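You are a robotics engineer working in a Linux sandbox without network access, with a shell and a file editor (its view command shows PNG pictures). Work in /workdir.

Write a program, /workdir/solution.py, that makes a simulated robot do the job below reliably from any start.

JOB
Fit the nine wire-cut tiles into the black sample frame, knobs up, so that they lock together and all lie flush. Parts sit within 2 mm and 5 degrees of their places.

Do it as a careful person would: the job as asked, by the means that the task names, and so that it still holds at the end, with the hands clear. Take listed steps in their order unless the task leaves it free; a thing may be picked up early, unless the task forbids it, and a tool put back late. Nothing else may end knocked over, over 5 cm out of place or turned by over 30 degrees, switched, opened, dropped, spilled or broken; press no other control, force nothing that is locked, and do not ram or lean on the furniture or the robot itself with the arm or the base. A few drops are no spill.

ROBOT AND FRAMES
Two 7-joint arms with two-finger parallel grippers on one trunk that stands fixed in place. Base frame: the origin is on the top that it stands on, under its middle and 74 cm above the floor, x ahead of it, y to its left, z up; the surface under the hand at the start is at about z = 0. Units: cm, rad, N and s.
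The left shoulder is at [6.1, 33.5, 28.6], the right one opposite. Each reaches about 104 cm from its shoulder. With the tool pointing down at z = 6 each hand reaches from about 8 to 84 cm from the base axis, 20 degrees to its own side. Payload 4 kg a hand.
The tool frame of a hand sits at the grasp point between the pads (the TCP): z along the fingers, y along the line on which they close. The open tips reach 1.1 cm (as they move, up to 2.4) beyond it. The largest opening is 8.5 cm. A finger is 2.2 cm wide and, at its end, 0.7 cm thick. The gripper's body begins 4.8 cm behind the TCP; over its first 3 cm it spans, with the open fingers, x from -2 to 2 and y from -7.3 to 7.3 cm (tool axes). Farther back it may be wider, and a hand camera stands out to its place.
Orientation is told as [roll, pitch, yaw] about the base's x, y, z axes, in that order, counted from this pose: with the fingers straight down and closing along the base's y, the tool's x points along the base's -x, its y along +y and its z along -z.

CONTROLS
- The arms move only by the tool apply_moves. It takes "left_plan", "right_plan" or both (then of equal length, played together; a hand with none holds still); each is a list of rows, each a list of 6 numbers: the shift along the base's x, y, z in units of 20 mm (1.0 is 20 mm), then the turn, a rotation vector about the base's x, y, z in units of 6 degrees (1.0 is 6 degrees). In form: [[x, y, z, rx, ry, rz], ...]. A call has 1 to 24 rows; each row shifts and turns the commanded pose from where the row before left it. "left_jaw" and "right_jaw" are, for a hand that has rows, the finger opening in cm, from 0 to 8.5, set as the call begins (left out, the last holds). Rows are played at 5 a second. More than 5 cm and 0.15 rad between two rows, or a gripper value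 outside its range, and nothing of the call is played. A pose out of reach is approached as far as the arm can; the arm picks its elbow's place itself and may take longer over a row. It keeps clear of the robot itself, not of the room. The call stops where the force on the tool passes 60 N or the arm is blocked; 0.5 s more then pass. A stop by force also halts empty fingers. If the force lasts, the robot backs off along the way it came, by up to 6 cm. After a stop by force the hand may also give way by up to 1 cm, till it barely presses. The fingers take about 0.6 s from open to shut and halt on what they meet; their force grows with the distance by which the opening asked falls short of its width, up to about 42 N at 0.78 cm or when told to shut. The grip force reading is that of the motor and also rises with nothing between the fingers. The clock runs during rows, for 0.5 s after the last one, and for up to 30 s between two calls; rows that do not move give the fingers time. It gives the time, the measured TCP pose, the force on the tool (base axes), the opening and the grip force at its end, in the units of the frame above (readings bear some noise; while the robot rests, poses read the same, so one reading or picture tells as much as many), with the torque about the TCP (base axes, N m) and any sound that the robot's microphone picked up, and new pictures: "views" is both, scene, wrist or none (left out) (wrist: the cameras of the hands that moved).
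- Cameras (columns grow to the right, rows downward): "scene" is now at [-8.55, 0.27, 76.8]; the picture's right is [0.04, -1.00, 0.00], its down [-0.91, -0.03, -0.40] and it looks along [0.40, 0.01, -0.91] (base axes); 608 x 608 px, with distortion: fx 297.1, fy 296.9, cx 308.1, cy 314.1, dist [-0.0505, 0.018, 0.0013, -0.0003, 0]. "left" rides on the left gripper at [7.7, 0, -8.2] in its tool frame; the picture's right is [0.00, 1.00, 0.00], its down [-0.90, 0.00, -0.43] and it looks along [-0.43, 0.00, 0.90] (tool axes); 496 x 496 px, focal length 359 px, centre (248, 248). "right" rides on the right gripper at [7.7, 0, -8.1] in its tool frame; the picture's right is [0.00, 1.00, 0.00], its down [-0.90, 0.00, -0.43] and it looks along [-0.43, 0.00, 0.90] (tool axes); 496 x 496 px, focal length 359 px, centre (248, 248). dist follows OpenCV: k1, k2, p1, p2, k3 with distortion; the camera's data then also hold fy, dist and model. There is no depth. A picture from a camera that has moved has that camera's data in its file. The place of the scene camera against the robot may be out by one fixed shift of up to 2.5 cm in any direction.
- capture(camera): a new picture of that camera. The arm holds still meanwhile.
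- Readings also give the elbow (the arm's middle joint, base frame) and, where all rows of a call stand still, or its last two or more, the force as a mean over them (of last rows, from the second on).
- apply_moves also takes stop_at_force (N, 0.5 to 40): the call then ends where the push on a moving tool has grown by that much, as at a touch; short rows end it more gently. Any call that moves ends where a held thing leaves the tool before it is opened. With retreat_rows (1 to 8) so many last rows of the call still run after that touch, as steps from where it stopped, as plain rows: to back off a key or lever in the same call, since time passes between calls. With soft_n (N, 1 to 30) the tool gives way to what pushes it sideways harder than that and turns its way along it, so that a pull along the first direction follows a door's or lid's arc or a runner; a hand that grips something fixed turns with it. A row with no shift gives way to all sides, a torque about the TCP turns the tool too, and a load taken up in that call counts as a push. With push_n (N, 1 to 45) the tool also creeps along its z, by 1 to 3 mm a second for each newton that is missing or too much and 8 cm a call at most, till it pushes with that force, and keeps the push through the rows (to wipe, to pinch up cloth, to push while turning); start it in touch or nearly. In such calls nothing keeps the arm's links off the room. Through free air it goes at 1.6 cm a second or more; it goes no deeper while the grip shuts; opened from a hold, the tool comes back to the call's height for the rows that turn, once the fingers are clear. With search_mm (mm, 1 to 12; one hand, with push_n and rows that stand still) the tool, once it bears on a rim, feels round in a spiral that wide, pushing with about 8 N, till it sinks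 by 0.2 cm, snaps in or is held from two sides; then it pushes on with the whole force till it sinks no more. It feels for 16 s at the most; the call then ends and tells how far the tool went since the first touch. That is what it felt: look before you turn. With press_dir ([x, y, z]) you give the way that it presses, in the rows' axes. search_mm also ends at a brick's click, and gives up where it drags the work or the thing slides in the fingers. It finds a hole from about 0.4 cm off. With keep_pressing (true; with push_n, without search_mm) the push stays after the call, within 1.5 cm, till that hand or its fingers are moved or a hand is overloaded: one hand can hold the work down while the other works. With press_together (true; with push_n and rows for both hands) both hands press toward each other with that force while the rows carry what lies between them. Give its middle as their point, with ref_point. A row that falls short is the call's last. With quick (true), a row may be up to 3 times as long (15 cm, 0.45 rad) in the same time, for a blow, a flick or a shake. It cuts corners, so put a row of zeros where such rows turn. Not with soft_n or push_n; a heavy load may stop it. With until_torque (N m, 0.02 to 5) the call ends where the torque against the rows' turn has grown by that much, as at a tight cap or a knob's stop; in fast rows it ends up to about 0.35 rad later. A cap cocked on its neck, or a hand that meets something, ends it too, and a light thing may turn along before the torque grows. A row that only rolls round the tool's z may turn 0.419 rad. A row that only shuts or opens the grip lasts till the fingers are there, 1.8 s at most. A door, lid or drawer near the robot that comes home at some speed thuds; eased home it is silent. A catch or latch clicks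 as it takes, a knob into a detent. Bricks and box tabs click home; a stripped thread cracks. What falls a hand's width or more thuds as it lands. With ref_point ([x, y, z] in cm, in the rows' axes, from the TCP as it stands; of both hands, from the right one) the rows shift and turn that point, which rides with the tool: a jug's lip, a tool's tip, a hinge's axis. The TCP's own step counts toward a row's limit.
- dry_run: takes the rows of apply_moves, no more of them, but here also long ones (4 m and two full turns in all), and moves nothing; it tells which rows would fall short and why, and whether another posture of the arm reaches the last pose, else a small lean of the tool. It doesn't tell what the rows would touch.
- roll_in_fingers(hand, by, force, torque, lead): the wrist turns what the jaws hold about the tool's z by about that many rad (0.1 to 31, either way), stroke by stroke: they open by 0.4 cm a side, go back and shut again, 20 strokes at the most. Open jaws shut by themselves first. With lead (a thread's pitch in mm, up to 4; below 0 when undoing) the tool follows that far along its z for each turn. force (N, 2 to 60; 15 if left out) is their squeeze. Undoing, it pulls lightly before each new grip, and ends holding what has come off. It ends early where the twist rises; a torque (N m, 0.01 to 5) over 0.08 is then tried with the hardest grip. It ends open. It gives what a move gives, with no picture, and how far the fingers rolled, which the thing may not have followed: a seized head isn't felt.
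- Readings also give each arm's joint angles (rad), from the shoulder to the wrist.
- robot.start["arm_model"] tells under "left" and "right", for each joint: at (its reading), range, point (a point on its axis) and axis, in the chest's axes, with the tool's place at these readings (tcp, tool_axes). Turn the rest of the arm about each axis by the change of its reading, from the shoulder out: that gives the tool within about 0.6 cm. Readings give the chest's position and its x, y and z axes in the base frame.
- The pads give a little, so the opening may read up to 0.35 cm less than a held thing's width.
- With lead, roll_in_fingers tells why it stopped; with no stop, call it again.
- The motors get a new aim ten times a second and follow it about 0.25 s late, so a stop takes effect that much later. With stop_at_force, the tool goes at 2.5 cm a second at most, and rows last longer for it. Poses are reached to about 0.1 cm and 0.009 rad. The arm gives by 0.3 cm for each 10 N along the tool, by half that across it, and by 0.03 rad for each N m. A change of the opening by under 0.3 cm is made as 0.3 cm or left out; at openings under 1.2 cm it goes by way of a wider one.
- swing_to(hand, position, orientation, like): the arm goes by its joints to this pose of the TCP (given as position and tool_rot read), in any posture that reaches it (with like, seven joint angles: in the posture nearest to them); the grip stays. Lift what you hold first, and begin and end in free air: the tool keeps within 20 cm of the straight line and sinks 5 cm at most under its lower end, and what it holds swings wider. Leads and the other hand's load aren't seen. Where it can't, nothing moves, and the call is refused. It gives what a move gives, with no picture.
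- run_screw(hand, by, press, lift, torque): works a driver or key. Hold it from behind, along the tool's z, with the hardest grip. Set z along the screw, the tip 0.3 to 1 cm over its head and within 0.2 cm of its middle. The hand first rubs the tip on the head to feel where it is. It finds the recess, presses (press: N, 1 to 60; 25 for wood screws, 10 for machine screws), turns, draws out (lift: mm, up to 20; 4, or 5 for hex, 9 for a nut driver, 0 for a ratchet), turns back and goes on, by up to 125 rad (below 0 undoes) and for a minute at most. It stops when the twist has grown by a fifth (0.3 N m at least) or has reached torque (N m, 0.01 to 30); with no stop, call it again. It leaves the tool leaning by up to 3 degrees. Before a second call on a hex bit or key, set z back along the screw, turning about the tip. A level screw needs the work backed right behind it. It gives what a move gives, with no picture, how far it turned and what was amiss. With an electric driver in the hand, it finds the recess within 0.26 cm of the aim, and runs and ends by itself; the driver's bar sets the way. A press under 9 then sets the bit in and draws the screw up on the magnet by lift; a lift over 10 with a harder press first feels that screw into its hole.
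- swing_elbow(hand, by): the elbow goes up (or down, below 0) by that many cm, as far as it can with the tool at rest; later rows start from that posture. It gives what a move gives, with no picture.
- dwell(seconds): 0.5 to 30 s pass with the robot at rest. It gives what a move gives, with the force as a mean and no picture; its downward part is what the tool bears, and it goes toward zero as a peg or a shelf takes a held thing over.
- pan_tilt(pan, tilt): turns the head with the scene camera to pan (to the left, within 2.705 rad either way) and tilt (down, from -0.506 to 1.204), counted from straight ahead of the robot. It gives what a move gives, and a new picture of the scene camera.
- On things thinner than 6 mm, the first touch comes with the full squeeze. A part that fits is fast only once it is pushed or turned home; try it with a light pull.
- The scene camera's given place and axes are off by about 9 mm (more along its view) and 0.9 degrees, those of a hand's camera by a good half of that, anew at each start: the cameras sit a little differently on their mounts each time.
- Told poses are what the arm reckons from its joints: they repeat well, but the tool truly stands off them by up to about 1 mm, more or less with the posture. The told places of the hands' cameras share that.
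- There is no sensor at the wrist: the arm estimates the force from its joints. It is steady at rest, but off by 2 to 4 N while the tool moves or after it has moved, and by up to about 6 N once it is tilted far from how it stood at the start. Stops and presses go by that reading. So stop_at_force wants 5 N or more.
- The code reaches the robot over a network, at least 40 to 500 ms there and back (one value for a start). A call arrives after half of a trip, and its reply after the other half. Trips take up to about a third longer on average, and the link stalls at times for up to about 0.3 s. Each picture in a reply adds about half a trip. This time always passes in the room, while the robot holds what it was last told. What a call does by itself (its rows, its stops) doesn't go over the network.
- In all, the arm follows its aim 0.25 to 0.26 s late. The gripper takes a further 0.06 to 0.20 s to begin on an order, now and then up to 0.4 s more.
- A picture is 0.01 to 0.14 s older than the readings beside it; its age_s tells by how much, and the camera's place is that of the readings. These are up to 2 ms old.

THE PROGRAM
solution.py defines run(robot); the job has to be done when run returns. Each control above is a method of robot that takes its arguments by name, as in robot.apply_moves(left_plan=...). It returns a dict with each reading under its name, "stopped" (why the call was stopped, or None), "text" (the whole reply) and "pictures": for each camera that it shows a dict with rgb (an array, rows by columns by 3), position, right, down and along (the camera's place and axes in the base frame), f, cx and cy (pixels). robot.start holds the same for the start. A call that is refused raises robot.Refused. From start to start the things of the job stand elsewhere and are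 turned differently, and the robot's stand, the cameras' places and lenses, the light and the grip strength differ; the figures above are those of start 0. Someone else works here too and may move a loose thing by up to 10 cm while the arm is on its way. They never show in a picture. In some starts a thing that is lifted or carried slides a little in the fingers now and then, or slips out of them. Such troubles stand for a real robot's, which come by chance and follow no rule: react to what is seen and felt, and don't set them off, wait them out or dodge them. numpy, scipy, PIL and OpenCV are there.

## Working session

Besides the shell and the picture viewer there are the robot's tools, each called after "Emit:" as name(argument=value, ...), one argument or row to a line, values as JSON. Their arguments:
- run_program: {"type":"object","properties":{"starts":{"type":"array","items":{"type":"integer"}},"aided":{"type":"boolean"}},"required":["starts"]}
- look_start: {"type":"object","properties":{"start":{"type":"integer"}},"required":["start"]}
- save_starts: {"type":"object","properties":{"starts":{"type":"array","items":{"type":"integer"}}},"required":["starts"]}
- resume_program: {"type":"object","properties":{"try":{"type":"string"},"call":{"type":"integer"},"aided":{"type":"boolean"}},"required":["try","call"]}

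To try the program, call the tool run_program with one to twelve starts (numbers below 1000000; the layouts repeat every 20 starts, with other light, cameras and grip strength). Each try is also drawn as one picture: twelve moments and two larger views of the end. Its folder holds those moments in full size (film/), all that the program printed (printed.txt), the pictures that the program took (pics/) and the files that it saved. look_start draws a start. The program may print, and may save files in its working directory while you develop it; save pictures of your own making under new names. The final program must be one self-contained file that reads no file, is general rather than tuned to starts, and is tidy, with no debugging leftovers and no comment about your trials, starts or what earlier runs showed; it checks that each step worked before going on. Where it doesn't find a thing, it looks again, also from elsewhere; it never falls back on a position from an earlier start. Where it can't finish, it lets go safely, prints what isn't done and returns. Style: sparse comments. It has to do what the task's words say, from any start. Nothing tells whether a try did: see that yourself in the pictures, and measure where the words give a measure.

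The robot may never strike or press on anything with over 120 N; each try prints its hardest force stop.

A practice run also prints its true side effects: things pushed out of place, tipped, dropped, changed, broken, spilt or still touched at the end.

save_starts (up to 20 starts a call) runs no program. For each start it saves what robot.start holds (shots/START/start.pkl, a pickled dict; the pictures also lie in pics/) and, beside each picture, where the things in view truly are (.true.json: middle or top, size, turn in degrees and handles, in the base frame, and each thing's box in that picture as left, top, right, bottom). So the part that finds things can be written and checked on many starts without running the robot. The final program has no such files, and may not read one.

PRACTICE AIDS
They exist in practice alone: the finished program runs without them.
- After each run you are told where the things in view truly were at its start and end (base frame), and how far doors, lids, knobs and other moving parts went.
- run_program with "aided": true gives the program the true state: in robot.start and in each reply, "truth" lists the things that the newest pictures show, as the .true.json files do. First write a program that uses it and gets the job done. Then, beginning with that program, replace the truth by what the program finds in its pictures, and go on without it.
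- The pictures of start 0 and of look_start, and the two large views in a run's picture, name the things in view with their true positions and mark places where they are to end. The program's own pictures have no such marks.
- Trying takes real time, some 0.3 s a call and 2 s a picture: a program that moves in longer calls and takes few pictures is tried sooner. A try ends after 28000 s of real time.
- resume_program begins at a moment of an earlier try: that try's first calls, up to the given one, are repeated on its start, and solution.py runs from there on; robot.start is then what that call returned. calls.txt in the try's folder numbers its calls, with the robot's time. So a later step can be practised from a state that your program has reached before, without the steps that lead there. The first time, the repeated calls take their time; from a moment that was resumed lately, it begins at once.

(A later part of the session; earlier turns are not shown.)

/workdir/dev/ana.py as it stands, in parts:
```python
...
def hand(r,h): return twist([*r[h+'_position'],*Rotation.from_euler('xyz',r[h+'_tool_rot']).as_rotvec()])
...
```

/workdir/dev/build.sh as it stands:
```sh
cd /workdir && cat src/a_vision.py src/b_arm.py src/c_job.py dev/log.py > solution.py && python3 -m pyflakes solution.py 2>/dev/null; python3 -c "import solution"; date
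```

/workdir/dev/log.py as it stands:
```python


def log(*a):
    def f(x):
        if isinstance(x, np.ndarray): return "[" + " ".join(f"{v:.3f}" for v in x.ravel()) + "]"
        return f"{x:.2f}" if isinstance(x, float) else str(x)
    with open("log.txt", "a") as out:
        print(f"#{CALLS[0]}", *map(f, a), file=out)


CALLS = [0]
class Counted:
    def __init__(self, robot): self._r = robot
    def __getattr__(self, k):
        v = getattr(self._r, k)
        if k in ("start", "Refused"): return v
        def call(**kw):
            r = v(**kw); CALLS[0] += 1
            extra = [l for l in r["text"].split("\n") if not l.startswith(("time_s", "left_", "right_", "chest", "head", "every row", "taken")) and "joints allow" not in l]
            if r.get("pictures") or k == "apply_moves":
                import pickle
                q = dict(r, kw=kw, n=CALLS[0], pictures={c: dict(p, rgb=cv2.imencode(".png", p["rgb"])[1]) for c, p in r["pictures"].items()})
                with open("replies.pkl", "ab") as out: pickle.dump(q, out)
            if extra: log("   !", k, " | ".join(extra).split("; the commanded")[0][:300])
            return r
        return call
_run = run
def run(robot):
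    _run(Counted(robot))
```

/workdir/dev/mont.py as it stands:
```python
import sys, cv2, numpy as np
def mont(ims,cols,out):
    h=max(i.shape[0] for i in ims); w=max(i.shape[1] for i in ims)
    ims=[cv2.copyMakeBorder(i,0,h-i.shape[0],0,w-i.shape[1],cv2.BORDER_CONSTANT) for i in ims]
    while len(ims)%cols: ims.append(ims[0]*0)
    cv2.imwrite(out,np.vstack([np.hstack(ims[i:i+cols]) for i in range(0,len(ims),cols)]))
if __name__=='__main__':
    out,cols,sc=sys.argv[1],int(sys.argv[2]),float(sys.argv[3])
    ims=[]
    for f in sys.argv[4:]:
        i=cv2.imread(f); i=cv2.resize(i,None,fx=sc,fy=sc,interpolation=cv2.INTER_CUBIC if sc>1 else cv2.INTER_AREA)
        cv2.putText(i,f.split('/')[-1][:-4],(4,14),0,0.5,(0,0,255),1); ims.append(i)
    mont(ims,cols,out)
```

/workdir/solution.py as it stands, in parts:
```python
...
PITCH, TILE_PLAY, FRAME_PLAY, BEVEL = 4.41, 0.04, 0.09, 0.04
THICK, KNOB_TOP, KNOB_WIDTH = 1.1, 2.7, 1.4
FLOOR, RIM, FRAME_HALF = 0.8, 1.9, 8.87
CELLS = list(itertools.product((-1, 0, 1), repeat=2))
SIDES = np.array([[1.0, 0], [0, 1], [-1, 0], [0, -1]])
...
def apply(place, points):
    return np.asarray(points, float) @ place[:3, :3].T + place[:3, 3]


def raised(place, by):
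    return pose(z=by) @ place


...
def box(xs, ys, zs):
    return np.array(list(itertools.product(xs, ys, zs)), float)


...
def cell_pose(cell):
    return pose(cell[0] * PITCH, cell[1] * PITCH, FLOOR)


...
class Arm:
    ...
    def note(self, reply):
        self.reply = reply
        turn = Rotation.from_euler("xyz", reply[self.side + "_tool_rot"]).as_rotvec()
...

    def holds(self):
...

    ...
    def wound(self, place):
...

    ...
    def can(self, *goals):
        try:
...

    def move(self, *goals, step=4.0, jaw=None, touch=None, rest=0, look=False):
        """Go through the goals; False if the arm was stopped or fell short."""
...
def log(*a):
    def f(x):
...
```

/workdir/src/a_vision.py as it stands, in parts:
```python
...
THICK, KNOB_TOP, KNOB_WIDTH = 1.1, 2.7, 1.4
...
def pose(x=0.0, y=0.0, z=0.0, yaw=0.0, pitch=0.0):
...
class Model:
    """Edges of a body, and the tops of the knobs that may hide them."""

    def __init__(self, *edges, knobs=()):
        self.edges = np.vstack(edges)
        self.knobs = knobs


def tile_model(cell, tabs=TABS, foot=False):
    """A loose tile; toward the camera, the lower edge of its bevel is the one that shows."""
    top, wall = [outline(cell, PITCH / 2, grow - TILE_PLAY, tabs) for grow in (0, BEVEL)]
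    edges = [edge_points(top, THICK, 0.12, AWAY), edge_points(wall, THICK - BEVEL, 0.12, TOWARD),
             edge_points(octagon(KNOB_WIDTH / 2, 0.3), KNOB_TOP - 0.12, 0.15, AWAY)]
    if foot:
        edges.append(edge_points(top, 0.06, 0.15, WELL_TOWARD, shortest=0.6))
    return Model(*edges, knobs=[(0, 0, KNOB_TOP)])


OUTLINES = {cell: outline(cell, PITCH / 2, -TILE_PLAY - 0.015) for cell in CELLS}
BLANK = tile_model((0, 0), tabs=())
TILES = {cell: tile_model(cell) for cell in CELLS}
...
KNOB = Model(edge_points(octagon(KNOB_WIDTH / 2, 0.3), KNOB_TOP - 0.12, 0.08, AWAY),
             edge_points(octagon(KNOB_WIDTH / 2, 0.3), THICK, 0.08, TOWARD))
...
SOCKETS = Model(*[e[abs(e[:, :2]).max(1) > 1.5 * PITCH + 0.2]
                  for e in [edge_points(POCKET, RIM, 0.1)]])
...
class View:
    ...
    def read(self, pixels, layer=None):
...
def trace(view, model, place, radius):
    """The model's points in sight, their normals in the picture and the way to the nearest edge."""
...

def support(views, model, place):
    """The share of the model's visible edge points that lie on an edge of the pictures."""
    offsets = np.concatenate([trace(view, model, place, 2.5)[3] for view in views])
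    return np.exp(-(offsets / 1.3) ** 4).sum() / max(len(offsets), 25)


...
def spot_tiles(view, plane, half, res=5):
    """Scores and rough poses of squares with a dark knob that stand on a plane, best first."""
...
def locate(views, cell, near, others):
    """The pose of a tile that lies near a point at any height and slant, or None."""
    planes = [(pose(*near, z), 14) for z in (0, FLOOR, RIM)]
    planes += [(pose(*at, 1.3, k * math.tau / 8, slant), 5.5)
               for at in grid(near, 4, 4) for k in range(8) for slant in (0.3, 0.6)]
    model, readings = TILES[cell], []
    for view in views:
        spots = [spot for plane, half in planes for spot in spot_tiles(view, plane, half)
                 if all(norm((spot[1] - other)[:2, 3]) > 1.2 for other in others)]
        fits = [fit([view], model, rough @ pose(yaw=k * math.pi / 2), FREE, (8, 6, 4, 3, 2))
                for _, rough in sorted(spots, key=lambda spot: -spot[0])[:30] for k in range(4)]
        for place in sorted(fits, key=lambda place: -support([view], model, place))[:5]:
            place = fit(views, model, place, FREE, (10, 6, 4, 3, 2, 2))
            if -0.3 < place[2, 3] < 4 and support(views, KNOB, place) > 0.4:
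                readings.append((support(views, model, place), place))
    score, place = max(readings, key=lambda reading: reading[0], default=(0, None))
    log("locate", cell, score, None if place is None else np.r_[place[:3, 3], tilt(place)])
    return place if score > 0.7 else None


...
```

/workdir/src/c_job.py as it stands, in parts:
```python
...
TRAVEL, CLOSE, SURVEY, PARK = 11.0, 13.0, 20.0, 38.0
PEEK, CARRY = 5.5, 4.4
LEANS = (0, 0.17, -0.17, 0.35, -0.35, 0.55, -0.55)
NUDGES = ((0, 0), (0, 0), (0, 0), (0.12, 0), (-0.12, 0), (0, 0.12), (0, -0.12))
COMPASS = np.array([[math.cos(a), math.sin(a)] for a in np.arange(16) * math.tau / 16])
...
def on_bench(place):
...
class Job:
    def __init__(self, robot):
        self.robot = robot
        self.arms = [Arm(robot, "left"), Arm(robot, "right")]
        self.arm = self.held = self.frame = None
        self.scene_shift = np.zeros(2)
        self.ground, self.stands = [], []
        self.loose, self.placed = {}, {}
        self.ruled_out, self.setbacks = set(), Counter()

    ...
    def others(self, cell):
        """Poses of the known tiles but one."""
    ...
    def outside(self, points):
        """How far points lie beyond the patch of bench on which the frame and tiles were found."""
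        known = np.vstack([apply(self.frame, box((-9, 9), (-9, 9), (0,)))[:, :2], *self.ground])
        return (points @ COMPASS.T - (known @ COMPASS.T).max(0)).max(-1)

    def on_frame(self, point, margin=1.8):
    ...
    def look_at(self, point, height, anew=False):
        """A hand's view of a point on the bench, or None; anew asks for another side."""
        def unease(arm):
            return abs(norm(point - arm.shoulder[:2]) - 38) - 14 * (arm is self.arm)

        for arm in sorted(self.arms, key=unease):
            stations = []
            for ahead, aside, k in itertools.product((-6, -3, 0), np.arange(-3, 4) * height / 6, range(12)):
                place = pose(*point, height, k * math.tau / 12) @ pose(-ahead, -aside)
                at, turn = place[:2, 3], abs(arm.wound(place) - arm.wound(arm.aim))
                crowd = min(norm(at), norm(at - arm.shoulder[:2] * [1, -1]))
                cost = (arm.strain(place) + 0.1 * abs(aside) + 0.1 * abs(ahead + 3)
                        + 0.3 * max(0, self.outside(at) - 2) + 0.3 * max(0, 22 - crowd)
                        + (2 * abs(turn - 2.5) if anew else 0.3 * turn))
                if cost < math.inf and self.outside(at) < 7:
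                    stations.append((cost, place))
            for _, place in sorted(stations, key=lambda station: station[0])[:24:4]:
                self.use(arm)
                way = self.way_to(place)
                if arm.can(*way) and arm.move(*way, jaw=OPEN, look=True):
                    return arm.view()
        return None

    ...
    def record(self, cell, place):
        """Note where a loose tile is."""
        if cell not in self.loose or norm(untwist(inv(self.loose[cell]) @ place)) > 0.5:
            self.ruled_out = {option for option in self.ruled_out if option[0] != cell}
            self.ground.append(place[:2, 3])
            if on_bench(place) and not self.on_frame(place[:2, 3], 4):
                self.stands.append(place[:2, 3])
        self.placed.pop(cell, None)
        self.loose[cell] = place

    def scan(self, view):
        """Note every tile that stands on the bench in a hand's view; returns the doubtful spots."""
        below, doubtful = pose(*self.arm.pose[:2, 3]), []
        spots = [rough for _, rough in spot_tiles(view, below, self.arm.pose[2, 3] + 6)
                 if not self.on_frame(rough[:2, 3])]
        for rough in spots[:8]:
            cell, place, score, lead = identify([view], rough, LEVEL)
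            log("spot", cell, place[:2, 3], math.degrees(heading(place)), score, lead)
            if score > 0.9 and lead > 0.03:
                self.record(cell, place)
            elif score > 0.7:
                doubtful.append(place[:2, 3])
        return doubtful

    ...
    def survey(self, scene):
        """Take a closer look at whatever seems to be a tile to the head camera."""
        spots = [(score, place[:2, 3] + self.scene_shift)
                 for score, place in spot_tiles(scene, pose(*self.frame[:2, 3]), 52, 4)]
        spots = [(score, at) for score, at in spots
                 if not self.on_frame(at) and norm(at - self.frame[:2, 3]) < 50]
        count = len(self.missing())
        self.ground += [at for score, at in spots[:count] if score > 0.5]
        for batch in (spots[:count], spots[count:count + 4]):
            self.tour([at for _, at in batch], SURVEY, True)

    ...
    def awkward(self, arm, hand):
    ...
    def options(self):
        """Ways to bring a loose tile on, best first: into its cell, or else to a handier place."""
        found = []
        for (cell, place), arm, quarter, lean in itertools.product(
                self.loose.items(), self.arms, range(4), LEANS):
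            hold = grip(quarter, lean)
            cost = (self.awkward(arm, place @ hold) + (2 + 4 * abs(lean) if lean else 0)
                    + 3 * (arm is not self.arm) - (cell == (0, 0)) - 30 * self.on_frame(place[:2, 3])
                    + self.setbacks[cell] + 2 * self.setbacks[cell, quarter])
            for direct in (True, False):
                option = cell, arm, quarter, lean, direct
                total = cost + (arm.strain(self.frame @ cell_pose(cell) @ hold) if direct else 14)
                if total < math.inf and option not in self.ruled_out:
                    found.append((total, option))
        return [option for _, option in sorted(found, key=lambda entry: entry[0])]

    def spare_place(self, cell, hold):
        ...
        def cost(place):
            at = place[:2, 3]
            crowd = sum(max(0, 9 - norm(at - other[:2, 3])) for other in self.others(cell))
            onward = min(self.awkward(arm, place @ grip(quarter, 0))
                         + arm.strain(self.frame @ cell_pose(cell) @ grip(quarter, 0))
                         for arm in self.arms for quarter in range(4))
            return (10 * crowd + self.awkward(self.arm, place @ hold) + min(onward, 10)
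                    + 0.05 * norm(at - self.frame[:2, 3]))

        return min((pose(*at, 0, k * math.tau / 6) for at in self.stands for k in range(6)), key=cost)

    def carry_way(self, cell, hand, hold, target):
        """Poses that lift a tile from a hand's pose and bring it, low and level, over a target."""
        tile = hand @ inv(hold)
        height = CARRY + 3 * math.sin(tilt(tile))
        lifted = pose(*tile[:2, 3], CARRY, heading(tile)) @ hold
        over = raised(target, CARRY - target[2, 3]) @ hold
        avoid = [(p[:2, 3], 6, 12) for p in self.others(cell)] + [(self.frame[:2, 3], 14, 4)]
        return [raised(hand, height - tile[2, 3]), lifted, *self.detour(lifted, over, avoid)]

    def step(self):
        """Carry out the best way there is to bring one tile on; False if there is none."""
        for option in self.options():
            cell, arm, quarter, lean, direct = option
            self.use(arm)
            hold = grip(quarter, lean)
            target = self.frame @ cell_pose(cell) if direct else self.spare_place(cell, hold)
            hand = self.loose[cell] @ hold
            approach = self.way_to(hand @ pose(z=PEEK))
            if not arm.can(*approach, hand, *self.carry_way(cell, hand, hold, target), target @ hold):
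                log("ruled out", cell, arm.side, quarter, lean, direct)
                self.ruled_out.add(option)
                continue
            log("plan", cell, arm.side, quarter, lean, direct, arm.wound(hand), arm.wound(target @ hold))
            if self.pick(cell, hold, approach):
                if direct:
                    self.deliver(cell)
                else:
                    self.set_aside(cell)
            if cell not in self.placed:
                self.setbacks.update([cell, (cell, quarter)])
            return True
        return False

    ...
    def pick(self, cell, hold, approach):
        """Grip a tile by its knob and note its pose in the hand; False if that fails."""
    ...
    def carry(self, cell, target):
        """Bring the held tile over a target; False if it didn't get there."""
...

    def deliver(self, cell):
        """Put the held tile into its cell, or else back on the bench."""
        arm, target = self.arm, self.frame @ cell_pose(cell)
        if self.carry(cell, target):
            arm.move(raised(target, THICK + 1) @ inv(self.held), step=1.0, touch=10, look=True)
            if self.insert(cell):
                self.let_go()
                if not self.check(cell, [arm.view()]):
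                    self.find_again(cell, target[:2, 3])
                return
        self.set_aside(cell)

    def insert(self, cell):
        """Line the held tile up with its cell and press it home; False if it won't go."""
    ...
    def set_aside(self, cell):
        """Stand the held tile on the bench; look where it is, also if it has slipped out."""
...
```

View /tmp/a.png

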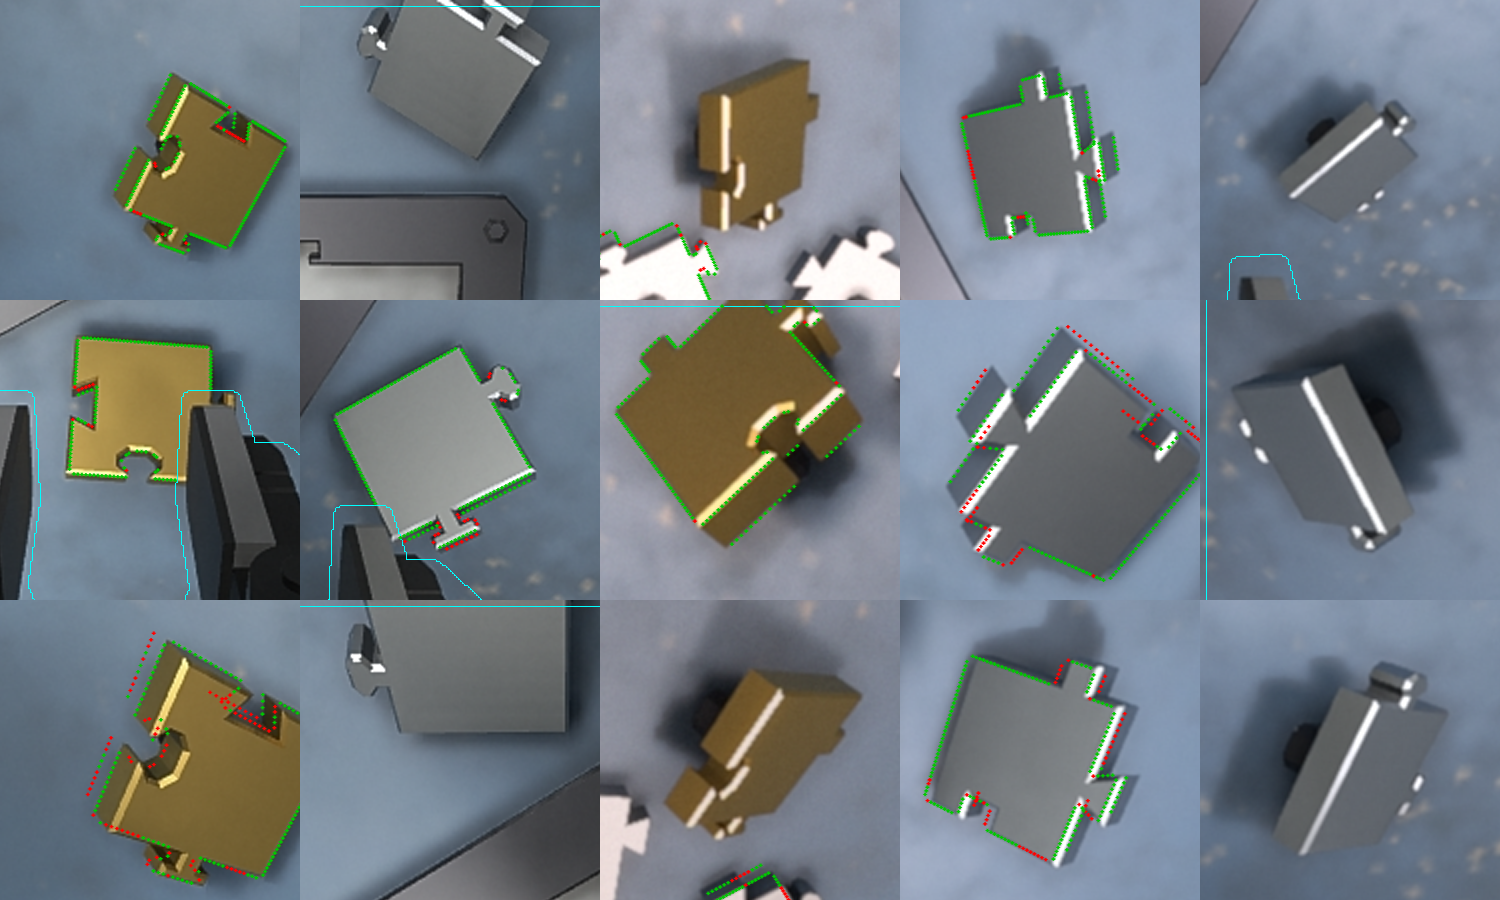

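```bash
cd /workdir; cp -r src dev/src_011; python3 - <<'EOF'
import re
p='src/a_vision.py'; s=open(p).read()
s=s.replace('''def support(views, model, place):
    """The share of the model's visible edge points that lie on an edge of the pictures."""
    offsets = np.concatenate([trace(view, model, place, 2.5)[3] for view in views])
    return np.exp(-(offsets / 1.3) ** 4).sum() / max(len(offsets), 25)
''','''def support(views, model, place):
    """The share of the model's visible edge points that lie on an edge of the pictures."""
    offsets = np.concatenate([trace(view, model, place, 2.5)[3] for view in views])
    return np.exp(-(offsets / 1.3) ** 4).sum() / max(len(offsets), model.least * len(views))
''')
s=s.replace('''    """Edges of a body, and the tops of the knobs that may hide them."""

    def __init__(self, *edges, knobs=()):
        self.edges = np.vstack(edges)
        self.knobs = knobs
''','''    """A body's edges, the tops of knobs that may hide them, and how many points a view must show."""

    def __init__(self, *edges, knobs=(), least=20):
        self.edges = np.vstack(edges)
        self.knobs, self.least = knobs, least
''')
s=s.replace('''    return Model(*edges, knobs=[(0, 0, KNOB_TOP)])


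OUTLINES''','''    return Model(*edges, knobs=[(0, 0, KNOB_TOP)], least=25 if foot else 130)


OUTLINES''')
s=s.replace('''    planes += [(pose(*at, 1.3, k * math.tau / 8, slant), 5.5)
               for at in grid(near, 4, 4) for k in range(8) for slant in (0.3, 0.6)]
    model, readings = TILES[cell], []
    for view in views:
        spots = [spot for plane, half in planes for spot in spot_tiles(view, plane, half)
                 if all(norm((spot[1] - other)[:2, 3]) > 1.2 for other in others)]
''','''    planes += [(pose(*at, 1.3, k * math.tau / 8, slant), 5.5)
               for at in grid(near, 4, 4) for k in range(8) for slant in (0.3, 0.6)]
    model, readings = TILES[cell], []

    def vacant(place):
        return all(norm((place - other)[:3, 3]) > 1.5 for other in others)

    for view in views:
        spots = [spot for plane, half in planes for spot in spot_tiles(view, plane, half)
                 if vacant(spot[1])]
''')
s=s.replace('''            if -0.3 < place[2, 3] < 4 and support(views, KNOB, place) > 0.4:''','''            if -0.3 < place[2, 3] < 4 and vacant(place) and support(views, KNOB, place) > 0.4:''')
open(p,'w').write(s)
EOF
grep -n "least" src/a_vision.py; python3 - <<'EOF'
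import sys; sys.path.insert(0,'/workdir/dev')
from ana import *
print(len(KNOB.edges), len(SOCKETS.edges))
EOF
grep -h locate runs/01[12]*/log.txt
```

```text
12:from scipy.optimize import least_squares
150:    def __init__(self, *edges, knobs=(), least=20):
152:        self.knobs, self.least = knobs, least
162:    return Model(*edges, knobs=[(0, 0, KNOB_TOP)], least=25 if foot else 130)
276:    return np.exp(-(offsets / 1.3) ** 4).sum() / max(len(offsets), model.least * len(views))
432:    result = least_squares(errors, np.r_[np.zeros(6), first[:2, 3], heading(first)], loss="soft_l1")
88 87
#80 locate (0, 1) 0 None
#117 locate (1, 0) 0.92 [23.253 15.392 1.021 0.389]
#66 locate (0, 1) 0.92 [41.860 -2.057 1.997 0.011]
#103 locate (-1, 0) 0.98 [24.511 1.135 1.347 0.472]
#163 locate (-1, 1) 0.52 [39.797 -6.989 0.822 0.528]
#220 locate (0, -1) 0.90 [26.021 0.892 2.032 0.008]
#243 locate (1, -1) 0.81 [38.912 -11.507 0.712 0.032]
#252 locate (1, -1) 0.84 [38.894 -7.031 0.947 0.014]
#260 locate (1, -1) 0.81 [34.445 -6.954 0.895 0.052]
#268 locate (1, -1) 0.85 [30.115 -7.010 0.804 0.025]
#276 locate (1, -1) 0 None
#443 locate (1, -1) 0 None
#518 locate (1, -1) 0 None
#611 locate (1, -1) 0 None
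#64 locate (-1, 0) 0 None
#83 locate (-1, 1) 0.97 [36.049 13.274 1.086 0.447]
#219 locate (1, -1) 0.32 [38.859 -3.412 2.368 0.189]
#296 locate (0, -1) 0.90 [23.252 3.442 1.083 0.499]
#119 locate (1, 0) 0.99 [29.882 -11.274 1.576 0.300]
#151 locate (0, 1) 0.47 [34.664 -9.460 3.174 0.661]
#185 locate (-1, 0) 0.98 [32.160 2.840 1.270 0.520]
#218 locate (-1, -1) 0.78 [49.314 -1.706 2.261 1.028]
#238 locate (1, -1) 0.84 [22.290 1.052 -0.016 0.007]
#246 locate (1, -1) 0.81 [22.256 1.042 0.003 0.016]
#281 locate (0, -1) 0.94 [29.025 -1.680 1.931 0.008]
#305 locate (1, -1) 0 None
#67 locate (0, 0) 0.96 [34.082 -12.825 0.957 0.374]
```

```bash
cd /workdir; python3 - <<'EOF'
p='src/c_job.py'; s=open(p).read()
def rep(a,b):
    global s
    assert s.count(a)==1,(s.count(a),a)
    s=s.replace(a,b)
rep('''        self.ground, self.stands = [], []
        self.loose, self.placed = {}, {}
''','''        self.ground = [np.zeros(2)]
        self.loose, self.placed, self.homes = {}, {}, {}
''')
rep('''        known = np.vstack([apply(self.frame, box((-9, 9), (-9, 9), (0,)))[:, :2], *self.ground])
''','''        corners = apply(self.frame, box((-9, 9), (-9, 9), (0,)))[:, :2]
        known = np.vstack([corners, *self.ground, *self.homes.values()])
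''')
rep('''self.outside(at) < 7:''','''self.outside(at) < (7 if height > CLOSE else 5):''')
rep('''            self.ground.append(place[:2, 3])
            if on_bench(place) and not self.on_frame(place[:2, 3], 4):
                self.stands.append(place[:2, 3])
''','''        if on_bench(place):
            self.homes.setdefault(cell, place[:2, 3])
''')
rep('''                 if not self.on_frame(rough[:2, 3])]
''','''                 if not self.on_frame(rough[:2, 3]) and self.outside(rough[:2, 3]) < 18]
''')
rep('''            if score > 0.9 and lead > 0.03:''','''            if score > 0.9 and lead > 0.03 and support([view], KNOB, place) > 0.5:''')
rep('''        self.ground += [at for score, at in spots[:count] if score > 0.5]
''','''        if not self.homes:
            self.ground += [at for score, at in spots[:count] if score > 0.5]
''')
rep('''- (cell == (0, 0)) - 30''','''- 2 * (cell == (0, 0)) * (1 + len(self.placed))
                    - 30''')
rep('''self.on_frame(place[:2, 3])
                    + self.setbacks[cell] + 2''','''self.on_frame(place[:2, 3]) + self.setbacks[cell] + 2''')
rep('''            return (10 * crowd + self.awkward(self.arm, place @ hold) + min(onward, 10)
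                    + 0.05 * norm(at - self.frame[:2, 3]))

        return min((pose(*at, 0, k * math.tau / 6) for at in self.stands for k in range(6)), key=cost)
''','''            return (10 * crowd + self.awkward(self.arm, place @ hold) + min(onward, 10)
                    + 0.05 * norm(at - self.frame[:2, 3]) + 20 * self.on_frame(at, 4))

        return min((pose(*at, 0, k * math.tau / 6) for at in self.homes.values() for k in range(6)),
                   key=cost)

    def gates(self, cell, hold):
        """Poses outside the rim from which a tile can go low to its cell, past no other's knob."""
        seat, found = self.frame @ cell_pose(cell), []
        for way in SIDES:
            gate = seat @ pose(*way * (GATE - PITCH * way @ cell))
            lane = np.linspace(gate[:2, 3], seat[:2, 3], 12)
            cost = (self.awkward(self.arm, gate @ hold) + 0.3 * norm(lane[0] - lane[-1])
                    + 0.1 * norm(lane[0] - self.loose[cell][:2, 3]))
            if cost < 14 and all(norm(lane - p[:2, 3], axis=1).min() > 4.2 for p in self.others(cell)):
                found.append((cost, gate))
        return [gate for _, gate in sorted(found, key=lambda entry: entry[0])]
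''')
rep('''        avoid = [(p[:2, 3], 6, 12) for p in self.others(cell)] + [(self.frame[:2, 3], 14, 4)]
''','''        avoid = [(p[:2, 3], 6, 12) for p in self.others(cell)]
        avoid += [(apply(self.frame, [6 * x, 6 * y, 0])[:2], 7.5, 12) for x, y in CELLS]
''')
rep('''            if not arm.can(*approach, hand, *self.carry_way(cell, hand, hold, target), target @ hold):
                log("ruled out", cell, arm.side, quarter, lean, direct)
                self.ruled_out.add(option)
                continue
            log("plan", cell, arm.side, quarter, lean, direct, arm.wound(hand), arm.wound(target @ hold))
            if self.pick(cell, hold, approach):
                if direct:
                    self.deliver(cell)
''','''            gates = self.gates(cell, hold) if direct and not self.on_frame(hand[:2, 3], -2) else []
            for via in (*gates, target):
                if arm.can(*approach, hand, *self.carry_way(cell, hand, hold, via),
                           via @ hold, target @ hold):
                    break
            else:
                log("ruled out", cell, arm.side, quarter, lean, direct)
                self.ruled_out.add(option)
                continue
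            log("plan", cell, arm.side, quarter, lean, direct, arm.wound(hand), arm.wound(target @ hold), "gate", (inv(self.frame) @ via)[:2, 3], self.awkward(arm, via @ hold), "NOGATE" * (via is target))
            if self.pick(cell, hold, approach):
                if direct:
                    self.deliver(cell, via)
''')
rep('''    def deliver(self, cell):
        """Put the held tile into its cell, or else back on the bench."""
        arm, target = self.arm, self.frame @ cell_pose(cell)
        if self.carry(cell, target):
            arm.move(raised(target, THICK + 1) @ inv(self.held), step=1.0, touch=10, look=True)
            if self.insert(cell):
''','''    def deliver(self, cell, via):
        """Put the held tile into its cell, or else back on the bench."""
        arm, target = self.arm, self.frame @ cell_pose(cell)
        if self.carry(cell, via):
            low = [raised(place, THICK + 1) @ inv(self.held) for place in (via, target)]
            if not arm.move(*low, step=1.0, touch=10, look=True) and arm.holds() and self.carry(cell, target):
                arm.move(low[-1], step=1.0, touch=10, look=True)
            if self.insert(cell):
''')
rep('''PEEK, CARRY = 5.5, 4.4
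''','''PEEK, CARRY = 5.5, 4.4
GATE = 13.0
''')
open(p,'w').write(s)
EOF
cat > dev/inject.py <<'EOF'
_rng=[None]; _count=Counter(); _deliver=Job.deliver
def _dropping(self, cell, via):
    arm=self.arm; target=self.frame @ cell_pose(cell)
    if _rng[0] is None: _rng[0]=np.random.default_rng(int(abs(self.frame[0,3]*1e4+self.frame[1,3]*1e3)))
    if _count[cell]>=1 or norm((via-target)[:2,3])<1: return _deliver(self,cell,via)
    _count[cell]+=1
    if not self.carry(cell,via): return self.set_aside(cell)
    low=[raised(place, THICK + 1) @ inv(self.held) for place in (via, target)]
    rows=arm.rows(low,0.5,0.14)
    at=arm.aim[:3,3]+2*np.cumsum(np.array(rows)[:,:3],0)
    r=np.abs(apply(inv(self.frame),at)[:,:2]).max(1)
    k=int(np.argmax(r<_rng[0].uniform(8,11.8)))
    k=max(3,min(k-1,len(rows)-2))
    for i in range(0,k,24): self.robot.apply_moves(**{arm.side+"_plan":rows[:k][i:i+24]})
    arm.note(self.robot.apply_moves(**{arm.side+"_plan":rows[k:k+2],arm.side+"_jaw":2.2}))
    arm.aim=arm.pose
    log("INJECT",cell,apply(inv(self.frame),arm.pose[:3,3]))
    arm.move(raised(arm.aim,2)); arm.move(jaw=0,rest=3); arm.move(raised(arm.aim,-1))
    self.set_aside(cell)
Job.deliver=_dropping
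EOF
sh dev/build.sh; cat dev/inject.py >> solution.py
```

```text
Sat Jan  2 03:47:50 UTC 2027
```

Emit:
run_program(
  starts=[11,12,13,15],
)

```text
start 11: the program ran to its end; ended at 703 s after 348 calls; force stops 0; side effects: none; picture: runs/013_start11/film.png
truly, at the start (base frame, cm): steel tile middle [24.4, -9.9, 1.4], turned -134.0 degrees; brass tile middle [12.1, 22.0, 1.4], turned 8.0 degrees; steel tile middle [33.9, -11.0, 1.4], turned -158.0 degrees; brass tile middle [35.5, 29.8, 1.4], turned 60.0 degrees; copper tile middle [24.6, -22.3, 1.4], turned 84.0 degrees; brass tile middle [57.2, 39.9, 1.4], turned 79.0 degrees; steel tile middle [43.7, -9.2, 1.4], turned -19.0 degrees; brass tile middle [51.4, 13.5, 1.4], turned 82.0 degrees; steel tile middle [25.6, 27.5, 1.4], turned -77.0 degrees; leaflet middle [90.1, -30.0, 13.3], turned 90.0 degrees
truly, at the end (base frame, cm): steel tile middle [29.7, 12.0, 2.2], turned -90.0 degrees; brass tile middle [34.1, 12.4, 2.2], turned -90.0 degrees; steel tile middle [38.5, 12.8, 2.2], turned -90.0 degrees; brass tile middle [30.5, 8.0, 2.2], turned -90.0 degrees; copper tile middle [34.5, 8.1, 2.2], turned -90.0 degrees; brass tile middle [38.5, 8.4, 2.2], turned -89.0 degrees; steel tile middle [30.6, 3.9, 2.2], turned -90.0 degrees; brass tile middle [34.9, 3.2, 2.2], turned -90.0 degrees; steel tile middle [39.3, 4.1, 2.2], turned -90.0 degrees
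All nine tiles lie flush in the frame.

start 12: the program ran to its end; ended at 820 s after 392 calls; force stops 0; side effects: none; picture: runs/013_start12/film.png
truly, at the start (base frame, cm): steel tile middle [45.4, 0.4, 1.4], turned 131.0 degrees; brass tile middle [40.8, 22.8, 1.4], turned 30.0 degrees; steel tile middle [51.2, -20.3, 1.4], turned 14.0 degrees; brass tile middle [44.8, 10.0, 1.4], turned -78.0 degrees; copper tile middle [9.7, 13.5, 1.4], turned -76.0 degrees; brass tile middle [16.8, 25.3, 1.4], turned -145.0 degrees; steel tile middle [27.5, -17.6, 1.4], turned -102.0 degrees; brass tile middle [44.1, 35.6, 1.4], turned -172.0 degrees; steel tile middle [30.4, 24.9, 1.4], turned -62.0 degrees; leaflet middle [85.1, -30.0, 13.3], turned 90.0 degrees
truly, at the end (base frame, cm): steel tile middle [24.7, 12.0, 2.2], turned -90.0 degrees; brass tile middle [29.1, 12.3, 2.2], turned -90.0 degrees; steel tile middle [33.6, 12.7, 2.2], turned -90.0 degrees; brass tile middle [25.5, 8.0, 2.2], turned -90.0 degrees; copper tile middle [29.5, 8.0, 2.2], turned -90.0 degrees; brass tile middle [33.5, 8.4, 2.2], turned -90.0 degrees; steel tile middle [25.5, 4.0, 2.2], turned -90.0 degrees; brass tile middle [29.8, 3.2, 2.2], turned -90.0 degrees; steel tile middle [34.3, 4.0, 2.2], turned -90.0 degrees
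All nine tiles lie flush in the frame.

start 13: the program ran to its end; ended at 803 s after 398 calls; force stops 0; side effects: none; picture: runs/013_start13/film.png
truly, at the start (base frame, cm): steel tile middle [49.6, 5.6, 1.4], turned -103.0 degrees; brass tile middle [37.7, 26.5, 1.4], turned 95.0 degrees; steel tile middle [29.8, -21.4, 1.4], turned -176.0 degrees; brass tile middle [18.7, 19.9, 1.4], turned 8.0 degrees; copper tile middle [49.0, -7.4, 1.4], turned -176.0 degrees; brass tile middle [27.7, 14.2, 1.4], turned -165.0 degrees; steel tile middle [30.3, -33.9, 1.4], turned 70.0 degrees; brass tile middle [12.8, 1.9, 1.4], turned 161.0 degrees; steel tile middle [45.2, -18.3, 1.4], turned -45.0 degrees; leaflet middle [85.1, -40.0, 13.3], turned 90.0 degrees
truly, at the end (base frame, cm): steel tile middle [24.7, 2.1, 2.2], turned -90.0 degrees; brass tile middle [29.2, 2.4, 2.2], turned -90.0 degrees; steel tile middle [33.6, 2.8, 2.2], turned -90.0 degrees; brass tile middle [25.4, -2.0, 2.2], turned -90.0 degrees; copper tile middle [29.5, -1.9, 2.2], turned -90.0 degrees; brass tile middle [33.5, -1.6, 2.2], turned -90.0 degrees; steel tile middle [25.5, -6.0, 2.2], turned -90.0 degrees; brass tile middle [29.8, -6.8, 2.2], turned -90.0 degrees; steel tile middle [34.2, -6.0, 2.2], turned -90.0 degrees
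All nine tiles lie flush in the frame.

start 15: the program ran to its end; ended at 705 s after 371 calls; force stops 0; side effects: none; picture: runs/013_start15/film.png
truly, at the start (base frame, cm): steel tile middle [27.9, -17.5, 1.4], turned -124.0 degrees; brass tile middle [15.1, 15.6, 1.4], turned 136.0 degrees; steel tile middle [12.2, -7.4, 1.4], turned -111.0 degrees; brass tile middle [45.2, 35.3, 1.4], turned -171.0 degrees; copper tile middle [62.5, -0.1, 1.4], turned -80.0 degrees; brass tile middle [35.8, 30.2, 1.4], turned 9.0 degrees; steel tile middle [23.9, -8.8, 1.4], turned 63.0 degrees; brass tile middle [53.9, 30.6, 1.4], turned -159.0 degrees; steel tile middle [53.9, 9.6, 1.4], turned 159.0 degrees; wire carton middle [63.0, 55.0, 2.3], turned -96.0 degrees
truly, at the end (base frame, cm): steel tile middle [29.7, 12.0, 2.2], turned -90.0 degrees; brass tile middle [34.1, 12.4, 2.2], turned -90.0 degrees; steel tile middle [38.5, 12.7, 2.2], turned -90.0 degrees; brass tile middle [30.5, 8.0, 2.2], turned -90.0 degrees; copper tile middle [34.5, 8.0, 2.2], turned -90.0 degrees; brass tile middle [38.5, 8.3, 2.2], turned -90.0 degrees; steel tile middle [30.5, 4.0, 2.2], turned -90.0 degrees; brass tile middle [34.9, 3.2, 2.2], turned -90.0 degrees; steel tile middle [39.3, 4.0, 2.2], turned -90.0 degrees
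All nine tiles lie flush in the frame.
```

```bash
cd /workdir; sh dev/build.sh; cp solution.py dev/good_013.py; for r in runs/013*; do echo == $r; grep -E "INJECT|locate|NOGATE|ruled|failed|left the|out of reach|blocked" $r/log.txt | cut -c1-140; done
```

```text
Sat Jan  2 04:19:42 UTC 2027
== runs/013_start11
#55 INJECT (0, 0) [10.468 -0.032 6.810]
#69 locate (0, 0) 0.97 [34.506 -3.443 0.937 0.355]
#77 INJECT (0, -1) [-8.458 -4.321 6.670]
#93 INJECT (-1, 1) [-4.373 10.075 6.700]
#105 locate (-1, 1) 0.93 [45.160 12.193 0.943 0.484]
#142 INJECT (-1, -1) [-4.424 -10.535 6.580]
#160 INJECT (1, 0) [4.372 10.994 6.540]
#216 INJECT (1, -1) [10.573 -4.342 6.690]
#246 INJECT (0, 1) [-0.076 9.560 6.720]
#258 locate (0, 1) 0.96 [45.259 7.951 0.966 0.475]
#283 INJECT (-1, 0) [-11.462 0.127 6.610]
#318 INJECT (1, 1) [7.733 4.204 6.610]
#330 locate (1, 1) 0.90 [38.942 -0.180 1.896 0.006]
== runs/013_start12
#51 ruled out (0, 0) right 3 0 True
#59 INJECT (0, 0) [0.104 -9.077 6.800]
#71 locate (0, 0) 0.95 [19.294 8.246 1.193 0.536]
#74 ruled out (0, 0) right 3 0 True
#77 ruled out (0, 0) right 1 0 True
#80 ruled out (0, 0) right 0 0 True
#83 ruled out (0, 0) right 3 -0.17 True
#111 INJECT (-1, -1) [-11.505 -4.425 6.800]
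#128 INJECT (0, -1) [0.034 -9.127 6.640]
#140 locate (0, -1) 0.91 [19.488 7.873 1.177 0.565]
#143 ruled out (0, -1) right 3 0 True
#146 ruled out (0, -1) right 1 0 True
#149 ruled out (0, -1) right 0 0 True
#152 ruled out (0, -1) right 3 -0.17 True
#176 INJECT (1, -1) [8.155 -4.488 6.720]
#192 INJECT (1, 1) [4.417 10.193 6.700]
#208 INJECT (-1, 0) [-4.493 11.134 6.570]
#228 INJECT (1, 0) [9.215 0.112 6.670]
#240 locate (1, 0) 0.91 [29.675 -1.831 1.443 0.525]
#326 INJECT (-1, 1) [-4.313 8.214 6.810]
#357 INJECT (0, 1) [0.057 9.193 6.560]
#369 locate (0, 1) 0.98 [40.043 7.996 0.993 0.515]
== runs/013_start13
#56 INJECT (0, 0) [-0.023 9.116 6.690]
#68 locate (0, 0) 0.94 [39.544 -1.985 1.230 0.566]
#85 pick failed None 0.00
#97 INJECT (-1, 1) [-4.415 8.667 6.580]
#111 locate (-1, 1) 0.96 [39.592 2.600 1.199 0.548]
#131 INJECT (1, 0) [4.341 -11.515 6.610]
#147 INJECT (-1, -1) [-9.697 -4.499 6.630]
#159 locate (-1, -1) 0.96 [25.099 8.567 1.101 0.491]
#186 INJECT (1, 1) [9.235 4.433 6.780]
#198 locate (1, 1) 0.93 [32.779 -12.306 1.127 0.528]
#219 INJECT (0, 1) [-0.033 9.036 6.790]
#261 INJECT (0, -1) [0.036 -8.104 6.610]
#273 locate (0, -1) 0.89 [20.949 -1.963 2.003 0.011]
#296 INJECT (1, -1) [8.614 -4.334 6.600]
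#308 locate (1, -1) 0.92 [25.121 -11.976 1.146 0.577]
#334 INJECT (-1, 0) [-9.126 -0.081 6.680]
#348 locate (-1, 0) 0.94 [29.669 8.069 1.194 0.557]
#364 locate (-1, 0) 0.86 [29.435 2.874 2.072 0.054]
#365 plan (-1, 0) right 1 0 True 2.12 2.15 gate [-4.410 0.000] 0.50 NOGATE
== runs/013_start15
#51 INJECT (1, 1) [4.440 7.812 6.610]
#67 INJECT (0, -1) [-9.993 -4.505 6.600]
#79 locate (0, -1) 0.91 [30.196 18.243 1.171 0.536]
#103 INJECT (0, 0) [0.030 10.902 6.590]
#117 locate (0, 0) 0.92 [46.078 8.444 0.698 0.230]
#142 INJECT (-1, 1) [-9.581 4.385 6.590]
#154 locate (-1, 1) 0.91 [39.105 17.860 1.449 0.508]
#179 INJECT (1, 0) [9.998 -0.080 6.570]
#191 locate (1, 0) 0.84 [34.615 -2.322 1.300 0.469]
#215 INJECT (0, 1) [0.010 8.252 6.850]
#227 locate (0, 1) 0.78 [43.214 7.924 2.003 0.017]
#256 INJECT (1, -1) [11.057 -4.440 6.380]
#304 INJECT (-1, -1) [-4.324 -9.637 6.620]
#338 INJECT (-1, 0) [-8.722 0.124 6.560]
#353 locate (-1, 0) 0.95 [34.640 18.078 1.276 0.566]
```

```bash
cd /workdir; cp dev/inject.py dev/inject_lane.py; cat > dev/inject.py <<'EOF'
_count=Counter()
def _carry(self, cell, target):
    arm=self.arm
    way=self.carry_way(cell, arm.aim, inv(self.held), target)
    rows=arm.rows(way,2.5,0.14)
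    at=arm.aim[:3,3]+2*np.cumsum(np.array(rows)[:,:3],0)
    r=np.abs(apply(inv(self.frame),at)[:,:2]).max(1)-FRAME_HALF
    near=np.array([min([norm(a[:2]-p[:2,3]) for p in self.others(cell)]+[99]) for a in at])
    log("EXPOSE",len(rows),int((r<2.5).sum()),int((near<4).sum()),float(r.min()),float(near.min()))
    risk=np.minimum(r-3,near-5)[3:]
    if _count[cell]>=1 or len(rows)<6 or risk.min()>0:
        return arm.move(*way, step=2.5) and arm.holds()
    _count[cell]+=1
    k=int(np.argmin(risk))+3
    k=max(3,min(k-1,len(rows)-2))
    for i in range(0,k,24): self.robot.apply_moves(**{arm.side+"_plan":rows[:k][i:i+24]})
    arm.note(self.robot.apply_moves(**{arm.side+"_plan":rows[k:k+2],arm.side+"_jaw":2.2}))
    arm.aim=arm.pose
    log("INJECT",cell,apply(inv(self.frame),arm.pose[:3,3]),float(r[k+1]),float(near[k+1]))
    arm.move(raised(arm.aim,2)); arm.move(jaw=0,rest=3); arm.move(raised(arm.aim,-1))
    return False
Job.carry=_carry
EOF
sh dev/build.sh; cat dev/inject.py >> solution.py
```

```text
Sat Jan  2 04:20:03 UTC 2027
```

Emit:
run_program(
  starts=[16,18,4,5,10,0],
)

```text
start 16: the program ran to its end; ended at 517 s after 230 calls; force stops 0; side effects: none; picture: runs/014_start16/film.png
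truly, at the start (base frame, cm): steel tile middle [30.4, -24.1, 1.4], turned -149.0 degrees; brass tile middle [47.1, 23.2, 1.4], turned 33.0 degrees; steel tile middle [41.6, -14.8, 1.4], turned -80.0 degrees; brass tile middle [50.0, 11.6, 1.4], turned 29.0 degrees; copper tile middle [50.1, 0.5, 1.4], turned 103.0 degrees; brass tile middle [34.8, 20.1, 1.4], turned 28.0 degrees; steel tile middle [39.1, -25.9, 1.4], turned 26.0 degrees; brass tile middle [35.4, 29.1, 1.4], turned -106.0 degrees; steel tile middle [15.5, 4.7, 1.4], turned -48.0 degrees
truly, at the end (base frame, cm): steel tile middle [29.7, 7.0, 2.2], turned -90.0 degrees; brass tile middle [34.1, 7.4, 2.2], turned -90.0 degrees; steel tile middle [38.5, 7.7, 2.2], turned -90.0 degrees; brass tile middle [30.5, 3.0, 2.2], turned -90.0 degrees; copper tile middle [34.5, 3.0, 2.2], turned -90.0 degrees; brass tile middle [38.5, 3.3, 2.2], turned -90.0 degrees; steel tile middle [30.6, -1.1, 2.2], turned -90.0 degrees; brass tile middle [34.9, -1.8, 2.2], turned -90.0 degrees; steel tile middle [39.3, -1.0, 2.2], turned -90.0 degrees
All nine tiles lie flush in the frame.

start 18: the program ran to its end; ended at 519 s after 272 calls; force stops 0; side effects: none; picture: runs/014_start18/film.png
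truly, at the start (base frame, cm): steel tile middle [19.6, -11.4, 1.4], turned -129.0 degrees; brass tile middle [24.8, 33.5, 1.4], turned -2.0 degrees; steel tile middle [22.3, -29.5, 1.4], turned 57.0 degrees; brass tile middle [11.8, -9.1, 1.4], turned 179.0 degrees; copper tile middle [27.9, -18.6, 1.4], turned 172.0 degrees; brass tile middle [40.7, 20.9, 1.4], turned -97.0 degrees; steel tile middle [42.1, -28.8, 1.4], turned -172.0 degrees; brass tile middle [16.9, 19.3, 1.4], turned 112.0 degrees; steel tile middle [37.8, 12.5, 1.4], turned 2.0 degrees; leaflet middle [80.1, -35.0, 13.3], turned 90.0 degrees
truly, at the end (base frame, cm): steel tile middle [19.7, 7.0, 2.2], turned -90.0 degrees; brass tile middle [24.2, 7.4, 2.2], turned -90.0 degrees; steel tile middle [28.6, 7.7, 2.2], turned -90.0 degrees; brass tile middle [20.5, 3.0, 2.2], turned -90.0 degrees; copper tile middle [24.5, 3.0, 2.2], turned -90.0 degrees; brass tile middle [28.6, 3.3, 2.2], turned -90.0 degrees; steel tile middle [20.5, -1.1, 2.2], turned -90.0 degrees; brass tile middle [24.9, -1.8, 2.2], turned -90.0 degrees; steel tile middle [29.3, -1.0, 2.2], turned -90.0 degrees; wire carton middle [53.0, 50.0, 2.3], turned -96.0 degrees
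All nine tiles lie flush in the frame.

start 4: the program ran to its end; ended at 505 s after 265 calls; force stops 0; side effects: none; picture: runs/014_start4/film.png
truly, at the start (base frame, cm): steel tile middle [51.9, 6.5, 1.4], turned 128.0 degrees; brass tile middle [38.4, 19.4, 1.4], turned -137.0 degrees; steel tile middle [22.9, -14.7, 1.4], turned 29.0 degrees; brass tile middle [20.3, 24.0, 1.4], turned 46.0 degrees; copper tile middle [13.5, -22.9, 1.4], turned 116.0 degrees; brass tile middle [13.8, 2.7, 1.4], turned -57.0 degrees; steel tile middle [33.5, -19.3, 1.4], turned -166.0 degrees; brass tile middle [35.5, 32.9, 1.4], turned 114.0 degrees; steel tile middle [33.5, -10.6, 1.4], turned -36.0 degrees
truly, at the end (base frame, cm): steel tile middle [29.7, 7.1, 2.2], turned -90.0 degrees; brass tile middle [34.1, 7.4, 2.2], turned -90.0 degrees; steel tile middle [38.6, 7.7, 2.2], turned -90.0 degrees; brass tile middle [30.5, 3.0, 2.2], turned -90.0 degrees; copper tile middle [34.5, 3.1, 2.2], turned -90.0 degrees; brass tile middle [38.5, 3.3, 2.2], turned -91.0 degrees; steel tile middle [30.5, -1.0, 2.2], turned -90.0 degrees; brass tile middle [34.9, -1.8, 2.2], turned -90.0 degrees; steel tile middle [39.2, -1.0, 2.2], turned -90.0 degrees
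All nine tiles lie flush in the frame.

start 5: the program ran to its end; ended at 482 s after 214 calls; force stops 0; side effects: none; picture: runs/014_start5/film.png
truly, at the start (base frame, cm): steel tile middle [52.7, -10.3, 1.4], turned 124.0 degrees; brass tile middle [21.1, 9.3, 1.4], turned 120.0 degrees; steel tile middle [17.8, -10.3, 1.4], turned 157.0 degrees; brass tile middle [47.4, 25.3, 1.4], turned -63.0 degrees; copper tile middle [45.2, -25.2, 1.4], turned 106.0 degrees; brass tile middle [52.0, 4.2, 1.4], turned 76.0 degrees; steel tile middle [30.0, -35.9, 1.4], turned 20.0 degrees; brass tile middle [30.9, 12.6, 1.4], turned 23.0 degrees; steel tile middle [43.3, 11.7, 1.4], turned -28.0 degrees
truly, at the end (base frame, cm): steel tile middle [29.7, -2.9, 2.2], turned -90.0 degrees; brass tile middle [34.1, -2.6, 2.2], turned -90.0 degrees; steel tile middle [38.6, -2.2, 2.2], turned -90.0 degrees; brass tile middle [30.5, -6.9, 2.2], turned -90.0 degrees; copper tile middle [34.5, -6.9, 2.2], turned -90.0 degrees; brass tile middle [38.5, -6.6, 2.2], turned -90.0 degrees; steel tile middle [30.5, -11.0, 2.2], turned -90.0 degrees; brass tile middle [34.9, -11.8, 2.2], turned -90.0 degrees; steel tile middle [39.2, -11.0, 2.2], turned -90.0 degrees
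All nine tiles lie flush in the frame.

start 10: the program ran to its end; ended at 549 s after 237 calls; force stops 0; side effects: none; picture: runs/014_start10/film.png
truly, at the start (base frame, cm): steel tile middle [44.0, -43.5, 1.4], turned 55.0 degrees; brass tile middle [17.4, -6.3, 1.4], turned -130.0 degrees; steel tile middle [52.6, -11.9, 1.4], turned 170.0 degrees; brass tile middle [35.1, 26.8, 1.4], turned -176.0 degrees; copper tile middle [35.2, -29.6, 1.4], turned -34.0 degrees; brass tile middle [32.2, 14.9, 1.4], turned -4.0 degrees; steel tile middle [17.1, -32.7, 1.4], turned -65.0 degrees; brass tile middle [43.8, 25.1, 1.4], turned -45.0 degrees; steel tile middle [58.6, 8.1, 1.4], turned -112.0 degrees
truly, at the end (base frame, cm): steel tile middle [29.7, -2.9, 2.2], turned -90.0 degrees; brass tile middle [34.1, -2.6, 2.2], turned -90.0 degrees; steel tile middle [38.5, -2.3, 2.2], turned -90.0 degrees; brass tile middle [30.5, -7.0, 2.2], turned -90.0 degrees; copper tile middle [34.5, -6.9, 2.2], turned -90.0 degrees; brass tile middle [38.5, -6.7, 2.2], turned -90.0 degrees; steel tile middle [30.5, -11.0, 2.2], turned -90.0 degrees; brass tile middle [34.9, -11.7, 2.2], turned -89.0 degrees; steel tile middle [39.3, -11.0, 2.2], turned -90.0 degrees
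All nine tiles lie flush in the frame.

start 0: the program ran to its end; ended at 473 s after 217 calls; force stops 0; side effects: none; picture: runs/014_start0/film.png
truly, at the start (base frame, cm): steel tile middle [51.8, -10.7, 1.4], turned -156.0 degrees; brass tile middle [37.4, 32.7, 1.4], turned 33.0 degrees; steel tile middle [28.7, -19.3, 1.4], turned -179.0 degrees; brass tile middle [46.4, 26.6, 1.4], turned -19.0 degrees; copper tile middle [19.1, -9.2, 1.4], turned -87.0 degrees; brass tile middle [57.0, 15.2, 1.4], turned -95.0 degrees; steel tile middle [49.6, -20.3, 1.4], turned -128.0 degrees; brass tile middle [57.2, -1.6, 1.4], turned -155.0 degrees; steel tile middle [26.1, 24.6, 1.4], turned -125.0 degrees
truly, at the end (base frame, cm): steel tile middle [29.7, 2.0, 2.2], turned -90.0 degrees; brass tile middle [34.2, 2.4, 2.2], turned -90.0 degrees; steel tile middle [38.6, 2.7, 2.2], turned -90.0 degrees; brass tile middle [30.5, -2.0, 2.2], turned -90.0 degrees; copper tile middle [34.5, -2.0, 2.2], turned -90.0 degrees; brass tile middle [38.6, -1.7, 2.2], turned -90.0 degrees; steel tile middle [30.6, -6.0, 2.2], turned -90.0 degrees; brass tile middle [34.9, -6.8, 2.2], turned -90.0 degrees; steel tile middle [39.3, -6.0, 2.2], turned -90.0 degrees
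All nine tiles lie flush in the frame.
```

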